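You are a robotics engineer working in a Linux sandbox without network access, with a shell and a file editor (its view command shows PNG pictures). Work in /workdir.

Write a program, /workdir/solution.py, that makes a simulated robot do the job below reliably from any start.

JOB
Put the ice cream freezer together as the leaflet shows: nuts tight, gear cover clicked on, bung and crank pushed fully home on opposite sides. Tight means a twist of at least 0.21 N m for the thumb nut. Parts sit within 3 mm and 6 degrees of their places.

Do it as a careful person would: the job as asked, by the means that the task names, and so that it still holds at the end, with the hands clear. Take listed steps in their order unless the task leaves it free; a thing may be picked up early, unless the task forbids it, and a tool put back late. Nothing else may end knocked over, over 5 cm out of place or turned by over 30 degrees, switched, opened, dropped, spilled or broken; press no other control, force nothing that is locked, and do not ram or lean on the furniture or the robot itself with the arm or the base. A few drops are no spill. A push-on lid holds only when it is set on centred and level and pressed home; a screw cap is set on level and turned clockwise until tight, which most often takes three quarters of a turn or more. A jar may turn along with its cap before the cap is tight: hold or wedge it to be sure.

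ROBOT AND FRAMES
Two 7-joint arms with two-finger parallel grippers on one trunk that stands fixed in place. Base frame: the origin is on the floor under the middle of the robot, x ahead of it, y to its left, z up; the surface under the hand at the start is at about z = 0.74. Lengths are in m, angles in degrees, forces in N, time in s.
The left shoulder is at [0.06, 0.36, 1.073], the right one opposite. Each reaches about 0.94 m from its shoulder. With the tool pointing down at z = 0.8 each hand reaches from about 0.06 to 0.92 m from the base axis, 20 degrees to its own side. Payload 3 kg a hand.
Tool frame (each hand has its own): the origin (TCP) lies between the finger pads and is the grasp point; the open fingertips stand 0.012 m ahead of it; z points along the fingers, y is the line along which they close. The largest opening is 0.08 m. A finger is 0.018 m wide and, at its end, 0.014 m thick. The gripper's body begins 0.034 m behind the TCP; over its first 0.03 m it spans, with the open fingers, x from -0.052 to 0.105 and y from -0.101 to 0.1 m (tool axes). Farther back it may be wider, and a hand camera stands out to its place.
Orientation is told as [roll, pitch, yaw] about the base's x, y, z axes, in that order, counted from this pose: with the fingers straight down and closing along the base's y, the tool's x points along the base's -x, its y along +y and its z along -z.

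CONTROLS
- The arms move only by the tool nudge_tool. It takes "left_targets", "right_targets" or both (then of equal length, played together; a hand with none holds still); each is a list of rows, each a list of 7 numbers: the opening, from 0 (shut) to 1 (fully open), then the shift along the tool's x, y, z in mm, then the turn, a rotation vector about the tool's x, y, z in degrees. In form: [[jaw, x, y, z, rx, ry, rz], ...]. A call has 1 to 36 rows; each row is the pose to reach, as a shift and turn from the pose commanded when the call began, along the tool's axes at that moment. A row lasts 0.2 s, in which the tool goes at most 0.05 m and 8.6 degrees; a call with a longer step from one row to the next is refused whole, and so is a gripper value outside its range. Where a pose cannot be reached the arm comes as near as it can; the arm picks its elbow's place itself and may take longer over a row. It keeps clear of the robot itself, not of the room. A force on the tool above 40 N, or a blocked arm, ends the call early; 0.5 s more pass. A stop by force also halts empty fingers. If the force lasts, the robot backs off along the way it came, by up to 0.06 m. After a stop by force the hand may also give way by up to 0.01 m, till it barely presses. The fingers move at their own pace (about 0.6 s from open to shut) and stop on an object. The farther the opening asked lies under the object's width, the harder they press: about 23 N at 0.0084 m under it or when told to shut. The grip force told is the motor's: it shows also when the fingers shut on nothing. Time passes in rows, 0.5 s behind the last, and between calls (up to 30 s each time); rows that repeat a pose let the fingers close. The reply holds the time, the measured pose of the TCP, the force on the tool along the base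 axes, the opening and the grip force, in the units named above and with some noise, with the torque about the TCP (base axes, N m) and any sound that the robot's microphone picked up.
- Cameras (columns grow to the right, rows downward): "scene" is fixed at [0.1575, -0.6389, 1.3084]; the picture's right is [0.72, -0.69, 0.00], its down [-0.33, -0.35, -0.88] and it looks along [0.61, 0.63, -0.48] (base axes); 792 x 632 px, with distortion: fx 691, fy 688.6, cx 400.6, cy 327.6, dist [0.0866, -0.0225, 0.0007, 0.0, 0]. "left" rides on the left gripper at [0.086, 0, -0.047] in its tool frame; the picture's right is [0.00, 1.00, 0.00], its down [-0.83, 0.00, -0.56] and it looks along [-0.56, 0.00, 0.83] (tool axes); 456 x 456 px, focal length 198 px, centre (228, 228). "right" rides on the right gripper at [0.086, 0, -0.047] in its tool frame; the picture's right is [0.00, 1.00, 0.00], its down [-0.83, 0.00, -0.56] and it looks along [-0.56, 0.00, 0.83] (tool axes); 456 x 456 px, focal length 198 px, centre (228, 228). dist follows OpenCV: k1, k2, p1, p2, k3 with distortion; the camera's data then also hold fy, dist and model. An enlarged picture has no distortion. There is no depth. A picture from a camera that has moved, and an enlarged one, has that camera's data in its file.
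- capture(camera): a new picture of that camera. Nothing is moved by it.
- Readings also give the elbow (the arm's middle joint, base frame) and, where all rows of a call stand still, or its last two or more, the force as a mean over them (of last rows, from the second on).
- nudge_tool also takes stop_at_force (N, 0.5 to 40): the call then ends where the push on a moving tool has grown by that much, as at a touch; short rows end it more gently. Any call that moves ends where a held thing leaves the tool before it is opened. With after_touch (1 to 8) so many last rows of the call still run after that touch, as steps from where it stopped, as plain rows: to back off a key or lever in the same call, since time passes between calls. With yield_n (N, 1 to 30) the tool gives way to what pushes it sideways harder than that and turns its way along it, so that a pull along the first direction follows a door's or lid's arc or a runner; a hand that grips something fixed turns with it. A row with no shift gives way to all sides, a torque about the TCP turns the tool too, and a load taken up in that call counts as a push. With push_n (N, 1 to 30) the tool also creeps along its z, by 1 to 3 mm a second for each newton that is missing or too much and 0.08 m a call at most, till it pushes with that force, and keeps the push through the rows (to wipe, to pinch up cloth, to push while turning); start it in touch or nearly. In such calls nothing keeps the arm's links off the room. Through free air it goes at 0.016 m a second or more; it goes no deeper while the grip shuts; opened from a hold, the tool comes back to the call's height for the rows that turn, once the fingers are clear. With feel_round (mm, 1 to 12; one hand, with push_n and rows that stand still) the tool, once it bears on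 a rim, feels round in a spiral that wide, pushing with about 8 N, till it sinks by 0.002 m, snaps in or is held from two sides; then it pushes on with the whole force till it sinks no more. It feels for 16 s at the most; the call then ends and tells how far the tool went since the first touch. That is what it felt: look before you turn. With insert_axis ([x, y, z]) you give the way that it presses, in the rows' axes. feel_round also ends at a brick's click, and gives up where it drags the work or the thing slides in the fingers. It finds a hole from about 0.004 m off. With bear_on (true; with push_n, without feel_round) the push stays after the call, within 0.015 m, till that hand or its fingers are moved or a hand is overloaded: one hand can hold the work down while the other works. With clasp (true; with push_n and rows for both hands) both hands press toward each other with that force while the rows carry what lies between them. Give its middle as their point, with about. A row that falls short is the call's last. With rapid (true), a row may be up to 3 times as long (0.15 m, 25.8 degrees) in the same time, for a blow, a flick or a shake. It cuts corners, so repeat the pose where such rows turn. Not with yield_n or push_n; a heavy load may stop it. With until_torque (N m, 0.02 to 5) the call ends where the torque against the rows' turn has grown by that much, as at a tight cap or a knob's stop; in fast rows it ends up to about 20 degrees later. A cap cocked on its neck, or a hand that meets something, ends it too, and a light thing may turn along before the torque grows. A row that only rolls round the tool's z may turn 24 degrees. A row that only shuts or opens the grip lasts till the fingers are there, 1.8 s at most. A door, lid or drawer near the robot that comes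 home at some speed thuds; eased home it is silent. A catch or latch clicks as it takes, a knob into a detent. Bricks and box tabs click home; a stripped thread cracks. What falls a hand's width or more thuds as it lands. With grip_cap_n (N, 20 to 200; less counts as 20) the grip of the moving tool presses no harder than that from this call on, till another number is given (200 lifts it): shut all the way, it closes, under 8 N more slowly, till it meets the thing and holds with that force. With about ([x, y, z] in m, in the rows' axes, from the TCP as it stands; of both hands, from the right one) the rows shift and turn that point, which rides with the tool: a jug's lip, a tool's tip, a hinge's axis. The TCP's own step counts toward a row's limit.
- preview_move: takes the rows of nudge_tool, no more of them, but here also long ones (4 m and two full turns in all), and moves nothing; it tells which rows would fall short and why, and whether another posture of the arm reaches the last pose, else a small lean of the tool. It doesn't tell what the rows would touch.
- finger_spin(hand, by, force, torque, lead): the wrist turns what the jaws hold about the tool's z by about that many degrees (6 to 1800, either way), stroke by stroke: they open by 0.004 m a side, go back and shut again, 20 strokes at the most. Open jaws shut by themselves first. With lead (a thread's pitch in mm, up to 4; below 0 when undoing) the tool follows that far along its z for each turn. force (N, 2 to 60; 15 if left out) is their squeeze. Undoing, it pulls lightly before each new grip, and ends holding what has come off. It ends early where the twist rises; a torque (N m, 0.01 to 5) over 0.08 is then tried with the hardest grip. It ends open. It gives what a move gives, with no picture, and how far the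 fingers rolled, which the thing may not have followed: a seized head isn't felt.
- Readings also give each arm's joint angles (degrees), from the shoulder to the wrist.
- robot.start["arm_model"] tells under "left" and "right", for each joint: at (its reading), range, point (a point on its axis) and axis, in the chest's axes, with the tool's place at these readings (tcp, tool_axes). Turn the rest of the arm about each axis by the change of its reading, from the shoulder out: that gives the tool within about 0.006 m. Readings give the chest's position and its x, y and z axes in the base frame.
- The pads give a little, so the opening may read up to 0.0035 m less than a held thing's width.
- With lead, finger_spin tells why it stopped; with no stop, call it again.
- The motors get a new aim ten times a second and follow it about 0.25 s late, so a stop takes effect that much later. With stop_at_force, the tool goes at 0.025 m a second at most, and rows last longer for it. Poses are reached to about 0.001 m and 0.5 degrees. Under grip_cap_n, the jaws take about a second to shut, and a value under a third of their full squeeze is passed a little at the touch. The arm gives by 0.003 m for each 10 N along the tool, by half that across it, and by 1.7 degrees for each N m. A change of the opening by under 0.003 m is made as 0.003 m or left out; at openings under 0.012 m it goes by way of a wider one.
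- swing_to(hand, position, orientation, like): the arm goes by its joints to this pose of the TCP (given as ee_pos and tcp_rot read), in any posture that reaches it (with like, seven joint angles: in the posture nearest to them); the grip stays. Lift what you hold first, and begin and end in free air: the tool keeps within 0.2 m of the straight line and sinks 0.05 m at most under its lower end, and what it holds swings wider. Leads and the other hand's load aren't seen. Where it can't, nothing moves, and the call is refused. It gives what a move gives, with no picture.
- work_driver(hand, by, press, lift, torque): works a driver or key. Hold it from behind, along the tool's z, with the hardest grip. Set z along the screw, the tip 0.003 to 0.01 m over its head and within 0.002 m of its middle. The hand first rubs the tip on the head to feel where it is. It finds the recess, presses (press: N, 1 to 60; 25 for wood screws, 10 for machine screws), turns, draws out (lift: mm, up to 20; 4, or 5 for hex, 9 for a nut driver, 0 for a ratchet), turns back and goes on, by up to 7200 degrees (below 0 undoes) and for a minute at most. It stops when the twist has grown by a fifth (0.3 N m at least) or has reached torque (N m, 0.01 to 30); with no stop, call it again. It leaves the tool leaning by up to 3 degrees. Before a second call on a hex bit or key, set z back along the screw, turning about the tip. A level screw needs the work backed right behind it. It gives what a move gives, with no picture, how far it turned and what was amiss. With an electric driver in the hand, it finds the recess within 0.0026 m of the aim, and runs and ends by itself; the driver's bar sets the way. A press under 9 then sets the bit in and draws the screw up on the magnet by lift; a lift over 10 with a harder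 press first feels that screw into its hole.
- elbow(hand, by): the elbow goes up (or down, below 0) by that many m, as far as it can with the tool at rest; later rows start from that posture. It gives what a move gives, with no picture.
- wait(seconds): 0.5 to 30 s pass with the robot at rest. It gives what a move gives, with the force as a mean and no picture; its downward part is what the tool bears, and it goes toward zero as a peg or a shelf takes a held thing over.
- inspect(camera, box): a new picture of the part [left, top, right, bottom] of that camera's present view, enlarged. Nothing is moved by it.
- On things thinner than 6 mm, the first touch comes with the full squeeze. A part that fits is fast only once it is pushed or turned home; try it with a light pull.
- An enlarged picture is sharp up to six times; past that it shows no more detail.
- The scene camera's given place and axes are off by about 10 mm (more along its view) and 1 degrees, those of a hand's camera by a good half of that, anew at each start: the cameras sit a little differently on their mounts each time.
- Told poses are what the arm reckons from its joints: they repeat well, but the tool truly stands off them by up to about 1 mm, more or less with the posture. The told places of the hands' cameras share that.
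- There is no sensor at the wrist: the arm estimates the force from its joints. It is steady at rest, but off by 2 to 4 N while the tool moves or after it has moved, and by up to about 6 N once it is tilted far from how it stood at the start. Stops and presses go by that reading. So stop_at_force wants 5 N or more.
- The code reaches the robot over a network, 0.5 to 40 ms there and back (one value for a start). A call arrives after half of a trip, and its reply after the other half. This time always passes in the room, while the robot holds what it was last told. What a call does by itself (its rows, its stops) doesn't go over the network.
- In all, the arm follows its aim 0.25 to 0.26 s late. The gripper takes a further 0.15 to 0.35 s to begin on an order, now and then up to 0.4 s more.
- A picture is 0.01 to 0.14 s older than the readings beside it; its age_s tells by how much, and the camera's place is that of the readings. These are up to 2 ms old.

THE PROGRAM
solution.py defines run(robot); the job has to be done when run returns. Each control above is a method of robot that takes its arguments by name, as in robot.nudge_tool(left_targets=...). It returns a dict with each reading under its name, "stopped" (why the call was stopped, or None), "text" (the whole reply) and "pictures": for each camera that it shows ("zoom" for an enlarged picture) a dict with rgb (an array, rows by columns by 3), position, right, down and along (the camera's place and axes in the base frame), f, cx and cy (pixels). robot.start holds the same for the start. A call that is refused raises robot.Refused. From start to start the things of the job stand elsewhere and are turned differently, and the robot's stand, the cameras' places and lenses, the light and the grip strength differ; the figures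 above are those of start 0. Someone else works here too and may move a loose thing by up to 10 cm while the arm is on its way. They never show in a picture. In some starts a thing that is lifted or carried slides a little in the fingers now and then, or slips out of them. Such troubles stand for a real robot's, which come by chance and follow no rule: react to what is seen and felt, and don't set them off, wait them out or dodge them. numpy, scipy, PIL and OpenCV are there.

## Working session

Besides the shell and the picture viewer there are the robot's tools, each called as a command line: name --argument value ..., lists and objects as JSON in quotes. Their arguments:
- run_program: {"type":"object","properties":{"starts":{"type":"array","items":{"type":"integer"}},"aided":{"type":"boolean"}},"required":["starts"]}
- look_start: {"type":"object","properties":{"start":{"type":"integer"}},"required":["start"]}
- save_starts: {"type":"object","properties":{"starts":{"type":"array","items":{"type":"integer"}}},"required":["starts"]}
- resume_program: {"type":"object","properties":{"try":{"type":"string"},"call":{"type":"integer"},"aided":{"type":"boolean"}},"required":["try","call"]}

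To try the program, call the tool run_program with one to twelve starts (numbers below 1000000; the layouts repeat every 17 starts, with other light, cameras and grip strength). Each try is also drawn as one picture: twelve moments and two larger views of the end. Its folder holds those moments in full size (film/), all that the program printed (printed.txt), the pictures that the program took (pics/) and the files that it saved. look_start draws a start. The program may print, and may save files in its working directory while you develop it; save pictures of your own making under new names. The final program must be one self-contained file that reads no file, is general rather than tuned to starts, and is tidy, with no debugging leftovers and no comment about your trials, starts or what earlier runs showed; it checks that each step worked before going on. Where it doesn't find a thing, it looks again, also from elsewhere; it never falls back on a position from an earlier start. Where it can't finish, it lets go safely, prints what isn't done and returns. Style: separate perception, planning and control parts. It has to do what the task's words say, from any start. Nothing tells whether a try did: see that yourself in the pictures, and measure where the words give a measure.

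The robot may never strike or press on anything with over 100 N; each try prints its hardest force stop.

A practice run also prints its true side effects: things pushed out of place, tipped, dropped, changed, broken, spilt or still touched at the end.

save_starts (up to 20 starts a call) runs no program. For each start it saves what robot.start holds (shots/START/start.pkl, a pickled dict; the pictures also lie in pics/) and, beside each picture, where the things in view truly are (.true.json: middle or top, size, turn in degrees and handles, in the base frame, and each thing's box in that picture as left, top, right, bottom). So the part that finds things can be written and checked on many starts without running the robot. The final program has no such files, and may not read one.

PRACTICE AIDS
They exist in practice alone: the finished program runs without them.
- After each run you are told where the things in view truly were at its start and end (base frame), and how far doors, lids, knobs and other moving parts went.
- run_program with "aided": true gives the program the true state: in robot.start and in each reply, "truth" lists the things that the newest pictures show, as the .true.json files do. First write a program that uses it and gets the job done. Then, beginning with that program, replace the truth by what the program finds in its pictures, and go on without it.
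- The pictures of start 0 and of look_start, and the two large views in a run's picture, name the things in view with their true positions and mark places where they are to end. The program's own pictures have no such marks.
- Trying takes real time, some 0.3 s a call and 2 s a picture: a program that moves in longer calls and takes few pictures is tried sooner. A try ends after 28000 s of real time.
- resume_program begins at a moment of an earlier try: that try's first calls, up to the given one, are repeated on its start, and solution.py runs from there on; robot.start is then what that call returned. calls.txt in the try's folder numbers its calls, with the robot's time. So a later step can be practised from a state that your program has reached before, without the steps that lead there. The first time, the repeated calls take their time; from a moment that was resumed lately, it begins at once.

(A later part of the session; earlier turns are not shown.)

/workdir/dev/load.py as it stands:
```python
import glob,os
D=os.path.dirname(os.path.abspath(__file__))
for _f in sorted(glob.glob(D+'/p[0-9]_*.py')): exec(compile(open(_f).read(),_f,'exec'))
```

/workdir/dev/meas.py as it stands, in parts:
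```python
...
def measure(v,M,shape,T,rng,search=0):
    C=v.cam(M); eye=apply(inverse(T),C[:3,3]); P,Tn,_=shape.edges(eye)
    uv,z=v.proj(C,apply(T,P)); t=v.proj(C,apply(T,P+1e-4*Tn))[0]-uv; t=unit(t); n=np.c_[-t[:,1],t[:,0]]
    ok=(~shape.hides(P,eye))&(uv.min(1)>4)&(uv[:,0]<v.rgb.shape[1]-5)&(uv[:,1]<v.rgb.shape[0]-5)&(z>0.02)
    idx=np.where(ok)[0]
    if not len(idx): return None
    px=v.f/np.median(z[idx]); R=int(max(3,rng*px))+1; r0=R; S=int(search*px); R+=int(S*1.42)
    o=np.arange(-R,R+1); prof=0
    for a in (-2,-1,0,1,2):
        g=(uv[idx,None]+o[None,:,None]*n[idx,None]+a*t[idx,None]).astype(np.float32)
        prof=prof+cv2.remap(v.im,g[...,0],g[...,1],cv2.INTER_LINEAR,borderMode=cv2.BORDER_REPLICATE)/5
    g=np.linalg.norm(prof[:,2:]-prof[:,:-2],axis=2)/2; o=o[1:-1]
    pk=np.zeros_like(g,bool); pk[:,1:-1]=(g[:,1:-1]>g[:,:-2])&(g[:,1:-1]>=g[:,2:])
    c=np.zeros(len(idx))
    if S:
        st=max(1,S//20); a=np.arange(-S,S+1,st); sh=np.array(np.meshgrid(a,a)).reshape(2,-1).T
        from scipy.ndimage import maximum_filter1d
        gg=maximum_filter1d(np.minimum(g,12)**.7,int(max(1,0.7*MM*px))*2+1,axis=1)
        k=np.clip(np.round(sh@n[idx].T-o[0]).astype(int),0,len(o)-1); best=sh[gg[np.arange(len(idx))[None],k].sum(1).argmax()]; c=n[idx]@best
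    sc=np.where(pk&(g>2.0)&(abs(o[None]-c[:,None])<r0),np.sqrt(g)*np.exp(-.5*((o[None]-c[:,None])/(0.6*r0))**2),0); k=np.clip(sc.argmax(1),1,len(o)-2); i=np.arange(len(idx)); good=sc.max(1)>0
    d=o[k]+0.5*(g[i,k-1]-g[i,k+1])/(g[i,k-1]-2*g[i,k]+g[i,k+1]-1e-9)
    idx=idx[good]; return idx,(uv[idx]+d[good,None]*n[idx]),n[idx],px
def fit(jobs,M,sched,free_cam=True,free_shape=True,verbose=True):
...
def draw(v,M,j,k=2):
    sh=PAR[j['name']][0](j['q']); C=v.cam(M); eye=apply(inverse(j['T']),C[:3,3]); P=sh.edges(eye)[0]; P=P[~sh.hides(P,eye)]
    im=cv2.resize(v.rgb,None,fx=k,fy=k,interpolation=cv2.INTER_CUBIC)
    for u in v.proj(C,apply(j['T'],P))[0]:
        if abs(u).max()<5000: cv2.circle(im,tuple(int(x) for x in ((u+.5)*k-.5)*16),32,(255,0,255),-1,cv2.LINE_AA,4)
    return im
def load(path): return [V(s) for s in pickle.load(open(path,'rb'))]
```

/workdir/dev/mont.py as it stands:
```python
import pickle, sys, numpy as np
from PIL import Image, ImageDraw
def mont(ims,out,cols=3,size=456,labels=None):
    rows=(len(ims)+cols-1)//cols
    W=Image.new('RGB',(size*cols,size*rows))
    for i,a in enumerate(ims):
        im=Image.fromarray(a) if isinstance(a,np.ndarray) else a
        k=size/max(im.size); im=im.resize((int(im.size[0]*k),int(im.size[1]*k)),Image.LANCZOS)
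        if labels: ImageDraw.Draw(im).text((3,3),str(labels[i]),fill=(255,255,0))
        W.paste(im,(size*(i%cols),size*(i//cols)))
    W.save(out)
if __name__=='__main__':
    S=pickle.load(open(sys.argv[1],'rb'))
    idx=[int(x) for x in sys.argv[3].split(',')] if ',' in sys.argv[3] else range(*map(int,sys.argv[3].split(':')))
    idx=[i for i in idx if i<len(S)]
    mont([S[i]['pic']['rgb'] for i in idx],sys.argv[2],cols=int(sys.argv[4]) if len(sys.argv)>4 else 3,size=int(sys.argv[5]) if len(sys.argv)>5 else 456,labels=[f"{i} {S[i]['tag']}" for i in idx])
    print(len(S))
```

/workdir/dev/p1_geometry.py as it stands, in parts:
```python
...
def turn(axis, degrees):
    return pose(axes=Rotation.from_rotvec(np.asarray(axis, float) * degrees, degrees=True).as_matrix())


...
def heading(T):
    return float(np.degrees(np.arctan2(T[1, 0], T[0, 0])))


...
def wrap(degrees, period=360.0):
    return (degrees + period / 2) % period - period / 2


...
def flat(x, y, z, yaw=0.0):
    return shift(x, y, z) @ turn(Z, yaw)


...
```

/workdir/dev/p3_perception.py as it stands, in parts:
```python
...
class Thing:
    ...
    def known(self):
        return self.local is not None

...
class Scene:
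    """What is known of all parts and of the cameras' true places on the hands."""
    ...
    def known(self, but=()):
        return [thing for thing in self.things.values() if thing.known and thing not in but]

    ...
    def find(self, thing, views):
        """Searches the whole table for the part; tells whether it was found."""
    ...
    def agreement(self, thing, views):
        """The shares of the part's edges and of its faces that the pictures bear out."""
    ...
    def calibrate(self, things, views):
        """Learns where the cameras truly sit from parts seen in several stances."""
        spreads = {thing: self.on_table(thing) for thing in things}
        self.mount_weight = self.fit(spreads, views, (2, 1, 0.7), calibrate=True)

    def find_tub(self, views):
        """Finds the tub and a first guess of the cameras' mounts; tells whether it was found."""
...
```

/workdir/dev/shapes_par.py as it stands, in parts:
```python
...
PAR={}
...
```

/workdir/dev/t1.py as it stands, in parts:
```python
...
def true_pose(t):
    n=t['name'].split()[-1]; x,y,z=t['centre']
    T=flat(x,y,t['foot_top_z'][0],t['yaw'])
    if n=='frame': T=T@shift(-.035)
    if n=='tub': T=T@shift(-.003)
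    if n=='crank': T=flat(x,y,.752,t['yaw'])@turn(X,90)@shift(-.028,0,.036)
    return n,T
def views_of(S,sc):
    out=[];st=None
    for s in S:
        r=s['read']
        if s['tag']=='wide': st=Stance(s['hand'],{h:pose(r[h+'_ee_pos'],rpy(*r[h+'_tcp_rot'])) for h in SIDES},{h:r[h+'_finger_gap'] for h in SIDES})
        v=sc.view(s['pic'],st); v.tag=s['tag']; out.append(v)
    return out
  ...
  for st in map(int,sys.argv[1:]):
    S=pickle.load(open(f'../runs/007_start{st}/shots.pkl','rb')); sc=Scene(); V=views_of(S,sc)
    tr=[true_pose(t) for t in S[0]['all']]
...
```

```bash
cd /workdir/dev; cat > t2.py <<'E'
from t1 import *
for st in map(int,sys.argv[1:]):
    S=pickle.load(open(f'../runs/007_start{st}/shots.pkl','rb')); sc=Scene(); V=views_of(S,sc)
    tr=[true_pose(t) for t in S[0]['all']]
    def err(th):
        if not th.known: return 'NONE'
        c=[T for n,T in tr if n==th.name.split()[-1]]; T=min(c,key=lambda T:np.linalg.norm(T[:3,3]-th.position))
        return '%.1f/%.0f'%(np.linalg.norm((th.position-T[:3,3])[:2]/MM),wrap(heading(th.pose)-heading(T),th.period) if th.period else 0)
    def M(): return ' '.join(str(np.round(np.r_[m[:3]/MM,np.degrees(m[3:])],2)) for m in sc.mounts.values())
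    W=[v for v in V if v.tag=='wide']; t=time.time()
    ok=sc.find_tub(W); print('start',st,'tub',err(sc['tub']),M())
    for th in list(sc.things.values())[1:]:
        if th.name!='dasher': sc.find(th,W)
    sc.calibrate(sc.known(),V); print('   ',M(),round(time.time()-t))
    print('   ',' '.join('%s %s(%.2f %.2f)'%(th.name[-5:],err(th),*(sc.agreement(th,W) if th.known else (0,0))) for th in sc.things.values() if th.name!='dasher'))
E
export OMP_NUM_THREADS=1; (python3 t2.py 0 1 2 4 6 9 > /tmp/o1 &  python3 t2.py 11 12 13 14 15 20 > /tmp/o2; wait); cat /tmp/o1 /tmp/o2; python3 -c "
import pickle,numpy as np;print({h:np.round(np.r_[m[:3]*1000,np.degrees(m[3:6])],2) for h,m in pickle.load(open('M0.pkl','rb')).items()})"
```

```text
start 0 tub 1.5/0 [-1.63 -0.17 -8.82 -0.34 -0.25 -0.34] [-1.3   4.25 10.3  -0.42  0.51 -0.42]
    [-0.39  0.24 -8.29 -0.27 -0.42 -0.36] [-1.03  6.37 10.1  -0.14  0.41 -0.41] 10
    tub 1.4/1(0.83 0.85) frame 1.0/0(0.71 0.79) cover 1.6/0(0.54 0.81) crank 1.7/-0(0.78 0.75) block 1.5/-0(0.88 0.87) can 1.2/0(0.68 0.85) lid 0.7/0(0.80 0.92) gear 1.4/-2(0.66 0.73) bung 1.0/1(0.75 0.88) t nut 0.4/0(0.90 0.78) d nut 0.9/0(0.89 0.76)
start 1 tub 0.6/-0 [-6.36 -2.78  7.21 -0.29  0.21 -0.12] [-4.15  0.09 -6.89 -0.22 -0.23  0.02]
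    [-5.4  -3.17  7.36 -0.34  0.1  -0.03] [-5.47  0.55 -7.22 -0.2  -0.1  -0.18] 9
    tub 0.7/-0(0.86 0.86) frame 2.4/-0(0.76 0.79) cover 3.0/0(0.58 0.84) crank 2.5/-0(0.75 0.81) block 0.5/0(0.87 0.90) can 0.6/0(0.78 0.90) lid 0.3/0(0.84 0.89) gear 0.3/0(0.70 0.76) bung 0.6/2(0.78 0.84) t nut 1.1/0(0.94 0.78) d nut 1.2/0(0.92 0.71)
start 2 tub 0.3/0 [ 3.34 -3.43 -3.3  -0.06  0.26 -0.16] [ 0.86 -1.77 -2.6  -0.57 -0.21 -0.04]
    [ 5.33 -3.66 -3.07 -0.05 -0.   -0.09] [-0.43 -1.59 -2.43 -0.6  -0.07 -0.25] 13
    tub 0.9/0(0.84 0.87) frame 0.7/-0(0.72 0.84) cover 2.0/0(0.60 0.81) crank 1.1/0(0.70 0.81) block 1.6/0(0.83 0.88) can 1.3/0(0.71 0.89) lid 1.9/0(0.77 0.90) gear 2.0/8(0.68 0.75) bung 1.0/2(0.76 0.84) t nut 0.8/0(0.94 0.82) d nut 1.0/0(0.86 0.72)
start 4 tub 0.4/0 [ 5.18 -1.16 -1.45 -0.08 -0.27 -0.41] [-4.94 -2.78  7.02  0.11 -0.27  0.58]
    [ 6.25 -0.73 -1.6   0.04 -0.44 -0.32] [-5.66 -1.64  7.31  0.19 -0.28  0.21] 15
    tub 0.9/0(0.79 0.86) frame 1.5/0(0.67 0.85) cover 3.7/0(0.58 0.81) crank 1.0/-1(0.67 0.80) block 1.1/-0(0.79 0.86) can 1.0/0(0.65 0.87) lid 0.4/0(0.80 0.92) gear 1.5/-0(0.55 0.78) bung 0.7/2(0.75 0.83) t nut 0.4/0(0.89 0.81) d nut 0.7/0(0.85 0.78)
start 6 tub 0.5/1 [-1.91  0.37  2.72 -0.51 -0.01  0.19] [ 0.32 -1.35 -9.36 -0.52  0.63  0.11]
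    [-0.26  0.79  3.17 -0.44 -0.23  0.25] [-6.70e-01 -2.80e-01 -1.01e+01 -3.60e-01  7.20e-01 -1.00e-02] 9
start 11 tub 1.0/0 [-3.5  -1.37 -2.85 -0.22  0.11 -0.26] [ 3.37 -1.07 -3.99  0.39 -0.23  0.14]
    [-1.06 -1.35 -2.63 -0.19 -0.19 -0.15] [ 3.78 -1.   -4.96  0.34 -0.3  -0.06] 14
    tub 0.6/0(0.78 0.86) frame 1.5/-0(0.74 0.85) cover 2.0/0(0.56 0.83) crank 1.2/-0(0.72 0.81) block 0.6/-0(0.79 0.86) can 0.8/0(0.67 0.85) lid 0.7/0(0.77 0.90) gear 1.1/-0(0.63 0.77) bung 0.4/0(0.74 0.86) t nut 0.6/0(0.91 0.90) d nut 0.6/0(0.92 0.81)
start 12 tub 1.5/0 [-1.92  2.19  0.76 -0.75 -0.17 -0.16] [-0.92  0.72  3.4  -0.29 -0.09 -0.19]
    [-2.54  1.05  0.17 -0.91 -0.12 -0.13] [-1.96  0.56  3.37 -0.36  0.02 -0.28] 10
{'left': array([-1.55,  0.14, -8.5 , -0.23, -0.25, -0.48]), 'right': array([ 0.15,  7.26,  4.05, -0.  ,  0.14,  0.09])}Traceback (most recent call last):
  File "/workdir/dev/t2.py", line 15, in <module>
    print('   ',' '.join('%s %s(%.2f %.2f)'%(th.name[-5:],err(th),*(sc.agreement(th,W) if th.known else (0,0))) for th in sc.things.values() if th.name!='dasher'))
                ~~~~~~~~^^^^^^^^^^^^^^^^^^^^^^^^^^^^^^^^^^^^^^^^^^^^^^^^^^^^^^^^^^^^^^^^^^^^^^^^^^^^^^^^^^^^^^^^^^^^^^^^^^^^^^^^^^^^^^^^^^^^^^^^^^^^^^^^^^^^^^^^^^
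  File "/workdir/dev/t2.py", line 15, in <genexpr>
    print('   ',' '.join('%s %s(%.2f %.2f)'%(th.name[-5:],err(th),*(sc.agreement(th,W) if th.known else (0,0))) for th in sc.things.values() if th.name!='dasher'))
                                                          ~~~^^^^
  File "/workdir/dev/t2.py", line 7, in err
    c=[T for n,T in tr if n==th.name.split()[-1]]; T=min(c,key=lambda T:np.linalg.norm(T[:3,3]-th.position))
                                                     ~~~^^^^^^^^^^^^^^^^^^^^^^^^^^^^^^^^^^^^^^^^^^^^^^^^^^^^
ValueError: min() iterable argument is empty
Traceback (most recent call last):
  File "/workdir/dev/t2.py", line 15, in <module>
    print('   ',' '.join('%s %s(%.2f %.2f)'%(th.name[-5:],err(th),*(sc.agreement(th,W) if th.known else (0,0))) for th in sc.things.values() if th.name!='dasher'))
                ~~~~~~~~^^^^^^^^^^^^^^^^^^^^^^^^^^^^^^^^^^^^^^^^^^^^^^^^^^^^^^^^^^^^^^^^^^^^^^^^^^^^^^^^^^^^^^^^^^^^^^^^^^^^^^^^^^^^^^^^^^^^^^^^^^^^^^^^^^^^^^^^^^
  File "/workdir/dev/t2.py", line 15, in <genexpr>
    print('   ',' '.join('%s %s(%.2f %.2f)'%(th.name[-5:],err(th),*(sc.agreement(th,W) if th.known else (0,0))) for th in sc.things.values() if th.name!='dasher'))
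                                                          ~~~^^^^
  File "/workdir/dev/t2.py", line 7, in err
    c=[T for n,T in tr if n==th.name.split()[-1]]; T=min(c,key=lambda T:np.linalg.norm(T[:3,3]-th.position))
                                                     ~~~^^^^^^^^^^^^^^^^^^^^^^^^^^^^^^^^^^^^^^^^^^^^^^^^^^^^
ValueError: min() iterable argument is empty
```

```bash
cd /workdir/dev; cat m2.py; cat shapes_par.py | cut -c1-260
```

```text
from meas import *
VS=load('../runs/004_start0/shots.pkl')
M,J0=pickle.load(open('m1.pkl','rb')); M['right']=np.zeros(7); ML=M['left'].copy()
def job(n,T,dof,tag=None,fix=(),**q): return dict(name=n,views=[v for v in VS if v.tag==(tag or n)],T=T,q=dict(PAR[n][1],**q),dof=dof,fix=fix)
J=[job('frame',flat(.7531,-.0865,.74,-95),[0,1,5],fix=['hs','L'],hh=23,hf=8,t=9,ri=33,ws=9.3,x0=40,x1=65,Ls=108),job('crank',flat(.557,-.251,.752,-83)@turn(X,90),[0,1,5],fix=['rh','rg'],a=4,x0=19,x1=25),job('cover',flat(.789,-.2715,.74),[0,1],fix=['r'],h0=10,h1=19,r1=33,hk=41,rk=12.5)]
fit(J,M,[(.012,.002),(.006,.002),.002],free_shape=False)
fit(J,M,[.002,.002,.002,.0015,.001,.001,.001])
t=J0[-1]; t['views']=[v for v in VS if v.tag in('tub',)]+[VS[38],VS[40]]; t['q'].update(rs=3,rq=6.5,rr=57,rr2=54.5,ys=104)
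M['left']=ML; t['dof']=[0,1,2,3,4,5]; t['q']=dict(PAR['tub'][1],zp=107,x0=84); fit([t],M,[(.008,.002),.002],free_cam=False,free_shape=False); t['dof']=[0,1,5]; print(t['T'])
fit([t],M,[.002,.002,.0015,.001,.001],free_cam=False)
ims=[draw(J[0]['views'][i],M,J[0]) for i in (3,4,5,6)]+[draw(J[1]['views'][i],M,J[1]) for i in (0,1)]+[draw(J[2]['views'][1],M,J[2])]+[draw(t['views'][i],M,t) for i in (1,5,7,8,9)]
mont(ims,'../pics/m1.png',4,400)
pickle.dump(M,open('M0.pkl','wb'))
from p1_geometry import *
PAR={}
def frame(q):
    s=Shape()
    s.lathe([(q['rh'],0),(q['ro'],0),(q['ro'],q['hh']),(q['ri'],q['hh']),(q['ri'],q['hf']),(q['rh'],q['hf']),(q['rh'],0)],'green')
    s.ring(q['ro'],q['hh'],40); s.ring(q['ri2'],q['hh'],40); s.ring(q['ri'],q['hf'],40); s.ring(q['rh'],q['hf'],16); s.ring(q['ro'],0,40)
    w,t,L=q['w'],q['t'],q['L']
    for k in (1,-1):
        s.box((-w,min(k*36,k*L),0),(w,max(k*36,k*L),t),'green')
        for z in (0,t):
            for j in (1,-1): s.line((j*w,k*38,z),(j*w,k*L,z),12)
            s.line((-w,k*L,z),(w,k*L,z),6)
        s.ring(q['rs'],t,12,frame=shift(y=k*q['ys']*MM))
    ws,hs,Ls=q['ws'],q['hs'],q['Ls']
    s.box((36,-q['wb'],0),(Ls,q['wb'],t),'green'); s.box((q['x0'],-ws,t),(Ls,ws,hs),'green')
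    for j in (1,-1):
        s.line((q['x0'],j*ws,hs),(Ls,j*ws,hs),12); s.line((38,j*q['wb'],0),(Ls,j*q['wb'],0),12); s.line((Ls,j*ws,t),(Ls,j*ws,hs),4)
    s.line((Ls,-ws,hs),(Ls,ws,hs),6); s.line((q['x0'],-ws,hs),(q['x0'],ws,hs),6); s.line((q['x1'],-ws,hs),(q['x1'],ws,hs),6)
    a,zc=q['a'],q['zc']
    s.loop([(Ls,-a,zc-a),(Ls,a,zc-a),(Ls,a,zc+a),(Ls,-a,zc+a)],4)
    return s
PAR['frame']=(frame,dict(rh=5.5,ro=37,ri=33,ri2=33.5,hh=22,hf=10,w=14,t=11,L=118,rs=4,ys=104,ws=9.5,hs=31,Ls=107,wb=11,x0=39,x1=64,a=5,zc=21))
def crank(q):
    s=Shape(); F=ALONG_X
    a=q['a']; L=q['L']; rh=q['rh']; lh=q['lh']; d=q['d']; rg=q['rg']
    s.box((-L,-a,-a),(0,a,a),'steel')
    for j in (1,-1):
        for k in (1,-1): s.line((-L,j*a,k*a),(0,j*a,k*a),8)
        s.line((-L,j*a,-a),(-L,j*a,a),3); s.line((-L,-a,j*a),(-L,a,j*a),3)
    s.lathe([(0,0),(rh,0),(rh,lh),(0,lh)],'green',F); s.outline((rh,1),(rh,lh-1),6,frame=F); s.ring(rh-.5,0,20,frame=F); s.ring(rh-.5,lh,20,frame=F)
    s.box((q['x0'],-q['wa'],-q['la']),(q['x1'],q['wa'],0),'green')
    for x in (q['x0'],q['x1']):
        for j in (1,-1): s.line((x,j*q['wa'],-14),(x,j*q['wa'],-62),8)
    G=shift(z=-d*MM)@F
    s.lathe([(0,q['x1']),(q['re'],q['x1']),(rg,q['g0']),(rg,q['g1']),(q['re'],q['g2']),(0,q['g2'])],'red',G)
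    s.outline((rg,q['g0']),(rg,q['g1']),12,frame=G); s.outline((rg,q['g1']),(q['re'],q['g2']),3,frame=G); s.outline((q['re'],q['x1']),(rg,q['g0']),3,frame=G); s.ring(q['re'],q['g2'],14,frame=G)
    return s
PAR['crank']=(crank,dict(a=4.5,L=38,rh=12,lh=26,d=72,rg=12,x0=18,x1=26,wa=7,la=78,re=7,g0=34,g1=88,g2=96))
def cover(q):
    s=Shape()
    s.lathe([(0,0),(q['r'],0),(q['r'],q['h0']),(q['r1'],q['h1']),(q['rk'],28),(q['rk'],42),(0,42)],'green')
    s.ring(q['r'],q['h0'],40); s.ring(q['r1'],q['h1'],40); s.ring(q['rk'],q['hk'],24)
    return s
PAR['cover']=(cover,dict(r=37.5,h0=8,r1=34,h1=18,rk=12,hk=40))
def nut(q):
    s=Shape()
    s.lathe([(3,0),(9,0),(9,4),(13.5,4),(13.5,14),(q['r'],q['h']),(3,q['h']),(3,0)],'brass')
    s.ring(q['r'],q['h'],32); s.ring(q['rh'],q['h'],20)
    return s
PAR['nut']=(nut,dict(r=12.5,h=15,rh=3))
def bung(q):
    s=Shape(); a=q['a']; l=q['l']; F=shift(z=10*MM)@ALONG_X; r=q['r']
    s.box((-l,-a,10-a),(0,a,10+a),'wood'); s.lathe([(0,0),(r,0),(r,q['l1']),(q['r2'],q['l2']),(0,q['l2'])],'wood',F)
    s.outline((r,0),(r,q['l1']),8,frame=F); s.ring(q['r2'],q['l2'],14,frame=F)
    b=a-.6
    for j in (1,-1):
        for k in (1,-1): s.line((-l,j*b,10+k*b),(0,j*b,10+k*b),5)
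        for x in (-l+.6,-.6): s.line((x,j*b,10-a),(x,j*b,10+a),5); s.line((x,-a,10+j*b),(x,a,10+j*b),5)
    return s
PAR['bung']=(bung,dict(a=10,l=18,r=6,l1=16,r2=4.5,l2=19))
def lid(q):
    s=Shape()
    s.lathe([(5,0),(51.5,0),(51.5,q['h']-2),(q['r'],q['h']),(q['rk'],q['h']),(q['rk'],q['hk']),(q['rh'],q['hk']),(q['rh'],0)],'steel')
    s.ring(q['r'],q['h'],48); s.ring(q['rk'],q['hk'],24); s.ring(q['rk'],q['h'],24); s.ring(q['rh'],q['hk'],24); s.outline((q['rk'],q['h']),(q['rk'],q['hk']),4)
    return s
PAR['lid']=(lid,dict(r=49.5,h=12,rk=15,hk=28,rh=5.5))
def gear(q):
    s=Shape(); a=q['a']; h=q['h']; b=q['b']
    s.lathe([(0,0),(28,0),(28,2),(q['r1'],q['h1']),(0,q['h1'])],'brass'); s.box((-a,-a,6),(a,a,h),'brass')
    sq=lambda a,z:[(a,a,z),(-a,a,z),(-a,-a,z),(a,-a,z)]
    s.loop(sq(a,h),7); s.loop(sq(b,h),5); s.ring(q['r1'],q['h1'],30)
    for p,r in zip(sq(a,8),sq(a,h)): s.line(p,r,4)
    return s
PAR['gear']=(gear,dict(a=10,h=22,b=4,r1=20,h1=7))
def can(q):
    s=Shape()
    s.lathe([(0,0),(q['r'],0),(q['r'],q['h']),(q['ri'],q['h']),(q['ri'],3),(0,3)],'steel')
    s.ring(q['r'],q['h'],48); s.ring(q['ri'],q['h'],48); s.outline((q['r'],5),(q['r'],q['h']),14)
    return s
PAR['can']=(can,dict(r=46,ri=44.5,h=140))
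def dasher(q):
    s=Shape(); r=q['r']; a=q['a']; h0=q['h0']; h1=q['h1']; h2=q['h2']; ht=q['ht']; w=q['w']; ww=q['ww']
    s.lathe([(0,0),(r,0),(r,h0),(0,h0)],'steel'); s.box((-a,-a,h0),(a,a,h1),'steel')
    s.outline((r,ht+4),(r,h0),12)
    sq=lambda a,z:[(a,a,z),(-a,a,z),(-a,-a,z),(a,-a,z)]
    for p,p2 in zip(sq(a,h0),sq(a,h1)): s.line(p,p2,6)
    s.loop(sq(a,h1),3); s.loop(sq(q['b'],h2),2)
    for k in (1,-1):
        for F,t,W in ((turn(Z,90-90*k),q['t'],w),(turn(Z,90*k),q['t'],ww)):
            s.box((0,-t,ht-8),(W,t,ht),'steel',F); s.box((W-7,-t,20),(W,t,ht),'steel',F)
            for j in (1,-1):
                s.line((7,j*t,ht),(W-8,j*t,ht),6,frame=F)
        for j in (1,-1):
            s.line((k*w,j*q['t'],q['hb']),(k*w,j*q['t'],ht),10); s.line((j*q['tw'],k*ww,q['hb']),(j*q['tw'],k*ww,ht),10)
    return s
PAR['dasher']=(dasher,dict(r=4.5,a=3.5,h0=170,h1=191,h2=194,b=1.8,ht=115,w=40,ww=40.5,t=1.5,tw=2.5,hb=25))
def tub(q):
    s=Shape(); h=q['h']
    s.lathe([(0,0),(q['rb']*.985,0),(q['ro']*.985,h),(q['ri'],h),(q['rb']-12,12),(0,12)],'wood')
    poly=lambda r,z:[(r*np.cos(a),r*np.sin(a),z) for a in np.radians(11.25+22.5*np.arange(16))]
    s.loop(poly(q['ro'],h),4); s.loop(poly(q['ri'],h),4); s.loop(poly(q['rb'],0),3)
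    hl=q['hl']
    for k in (90,-90,0):
        F=turn(Z,k); w=q['wl']; x0=q['x0']; x1=q['x1'] if k else q['x2']
        s.box((x0,-w,hl-12),(x1,w,hl),'green',F)
        s.loop([(x0,-w,hl),(x1,-w,hl),(x1,w,hl),(x0,w,hl)],5,frame=F)
        if k:
            G=F@shift(q['ys']*MM); s.lathe([(q['rs'],hl),(q['rs'],q['hs']),(0,q['hs'])],'steel',G); s.outline((q['rs'],hl+2),(q['rs'],q['hs']-2),8,frame=G); s.ring(q['rs']-.5,q['hs'],8,frame=G)
    G=shift(z=q['zp']*MM)@turn(Y,-90)
    s.lathe([(q['rp'],80),(q['rp'],q['xp']),(q['rq'],q['xp']),(q['rq'],80)],'brass',G)
    s.outline((q['rp'],92),(q['rp'],q['xp']),6,frame=G); s.ring(q['rp'],q['xp'],20,frame=G); s.ring(q['rq'],q['xp'],20,frame=G)
    s.ring(q['rr'],q['hr'],40); s.ring(q['rr2'],q['hr'],40); s.ring(q['rf'],q['hf'],40)
    return s
PAR['tub']=(tub,dict(h=165,ro=92,ri=80,rb=80,hl=176,wl=15,x0=86,x1=116,x2=116,ys=104,rs=3,hs=199,zp=100,rp=10,rq=6.5,xp=110,rr=57,rr2=54,hr=35,rf=47,hf=12))
def block(q):
    s=Shape(); a=q['a']; h=q['h']; s.box((-a,-a,0),(a,a,h),'wood')
    sq=lambda a,z:[(a,a,z),(-a,a,z),(-a,-a,z),(a,-a,z)]
    s.loop(sq(a,h),12); s.loop(sq(a,0),12)
    return s
PAR['block']=(block,dict(a=48,h=22))
```

```bash
cd /workdir/dev; export OMP_NUM_THREADS=1; sed -i 's/P,Tn,_=shape.edges/P,Tn=shape.edges/' meas.py; sed -i "s/c=\[T for n,T in tr if n==th.name.split()\[-1\]\]; T=/c=[T for n,T in tr if n==th.name.split()[-1]] or [np.eye(4)]; T=/" t1.py t2.py; cat > m7.py <<'E'
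from meas import *
VS=load('../runs/004_start0/shots.pkl'); V7=load('../runs/007_start0/shots.pkl')
M={'left':np.r_[np.array([-.9,.2,-8.3])*MM,np.radians([-.25,-.35,-.4]),0],'right':np.r_[np.array([-1.03,6.37,10.1])*MM,np.radians([-.14,.41,-.41]),0]}
def job(n,T,dof,tags,fix=(),**q): return dict(name=n,views=[v for v in VS+V7 if v.tag in tags],T=T,q=dict(PAR[n][1],**q),dof=dof,fix=fix)
J=[job('frame',flat(.7531,-.0870,.74,-95),[0,1,5],('frame','gear frame'),fix=['a','zc'],hh=21.5,hf=10,t=10,ri=33,ws=9.2,x0=41,x1=65,Ls=107,rh=5.7,rs=3.5),
 job('crank',flat(.557,-.251,.752,-83)@turn(X,90),[0,1,5],('crank',),a=4,x0=19,x1=25,L=39,d=72,rg=11),
 job('cover',flat(.788,-.272,.74),[0,1],('cover',),h0=12,h1=20,r1=33,hk=41,rk=12),
 job('tub',flat(.7702,.105,.74,-93.6),[0,1,5],('tub',),zp=107,x0=84,hl=177,hr=32,rr=58,rr2=55,hf=14),
 job('lid',flat(.674,.299,.74),[0,1],('lid','can lid'),r=49.2,rh=5.3)]
fit(J,M,[(.004,.002),.002],free_shape=False,free_cam=False,verbose=False)
fit(J,M,[.002,.0015,.001,.001,.001])
ims=[draw(J[0]['views'][i],M,J[0]) for i in (3,4,5,6)]+[draw(J[1]['views'][i],M,J[1]) for i in (0,1)]+[draw(J[2]['views'][1],M,J[2])]+[draw(J[3]['views'][i],M,J[3]) for i in (1,5,7,8,9)]
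mont(ims,'../pics/m1.png',4,480)
pickle.dump(M,open('M0.pkl','wb'))
E
time python3 m7.py
```

```text
[('frame', 2444, 0.15), ('crank', 358, 0.14), ('cover', 188, 0.23), ('tub', 2829, 0.28), ('lid', 636, 0.15)]
{'left': (array([-1.01, -0.52, -7.88]), array([-0.3 , -0.35, -0.41])), 'right': (array([-0.76,  6.56, 11.64]), array([-0.08,  0.35, -0.27]))}
frame [ 0.754  -0.0882  0.74  ] -94.82 {'rh': 5.61, 'ro': 36.97, 'ri': 32.92, 'ri2': 33.87, 'hh': 21.29, 'hf': 9.56, 'w': 13.95, 't': 9.35, 'L': 117.72, 'rs': 3.63, 'ys': 103.88, 'ws': 9.01, 'hs': 29.85, 'Ls': 106.09, 'wb': 10.89, 'x0': 40.36, 'x1': 64.2, 'a': 5.0, 'zc': 21.0}
crank [ 0.5611 -0.2535  0.752 ] -82.76 {'a': 3.74, 'L': 38.06, 'rh': 11.73, 'lh': 25.47, 'd': 71.46, 'rg': 11.77, 'x0': 18.52, 'x1': 25.0, 'wa': 6.77, 'la': 78.0, 're': 6.7, 'g0': 33.37, 'g1': 85.88, 'g2': 95.46}
cover [ 0.789  -0.2726  0.74  ] 0.0 {'r': 36.95, 'h0': 11.04, 'r1': 33.13, 'h1': 18.34, 'rk': 11.93, 'hk': 40.51}
tub [0.7723 0.1049 0.74  ] -93.45 {'h': 164.15, 'ro': 91.87, 'ri': 79.96, 'rb': 81.69, 'hl': 176.63, 'wl': 14.46, 'x0': 84.14, 'x1': 115.93, 'x2': 115.71, 'ys': 104.37, 'rs': 2.82, 'hs': 197.88, 'zp': 103.74, 'rp': 10.4, 'rq': 7.18, 'xp': 110.01, 'rr': 58.02, 'rr2': 54.46, 'hr': 32.85, 'rf': 46.51, 'hf': 15.45}
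lid [0.6739 0.2995 0.74  ] 0.0 {'r': 49.17, 'h': 11.87, 'rk': 15.02, 'hk': 27.82, 'rh': 5.25}
real	0m6.897s
user	0m6.583s
sys	0m0.267s
```

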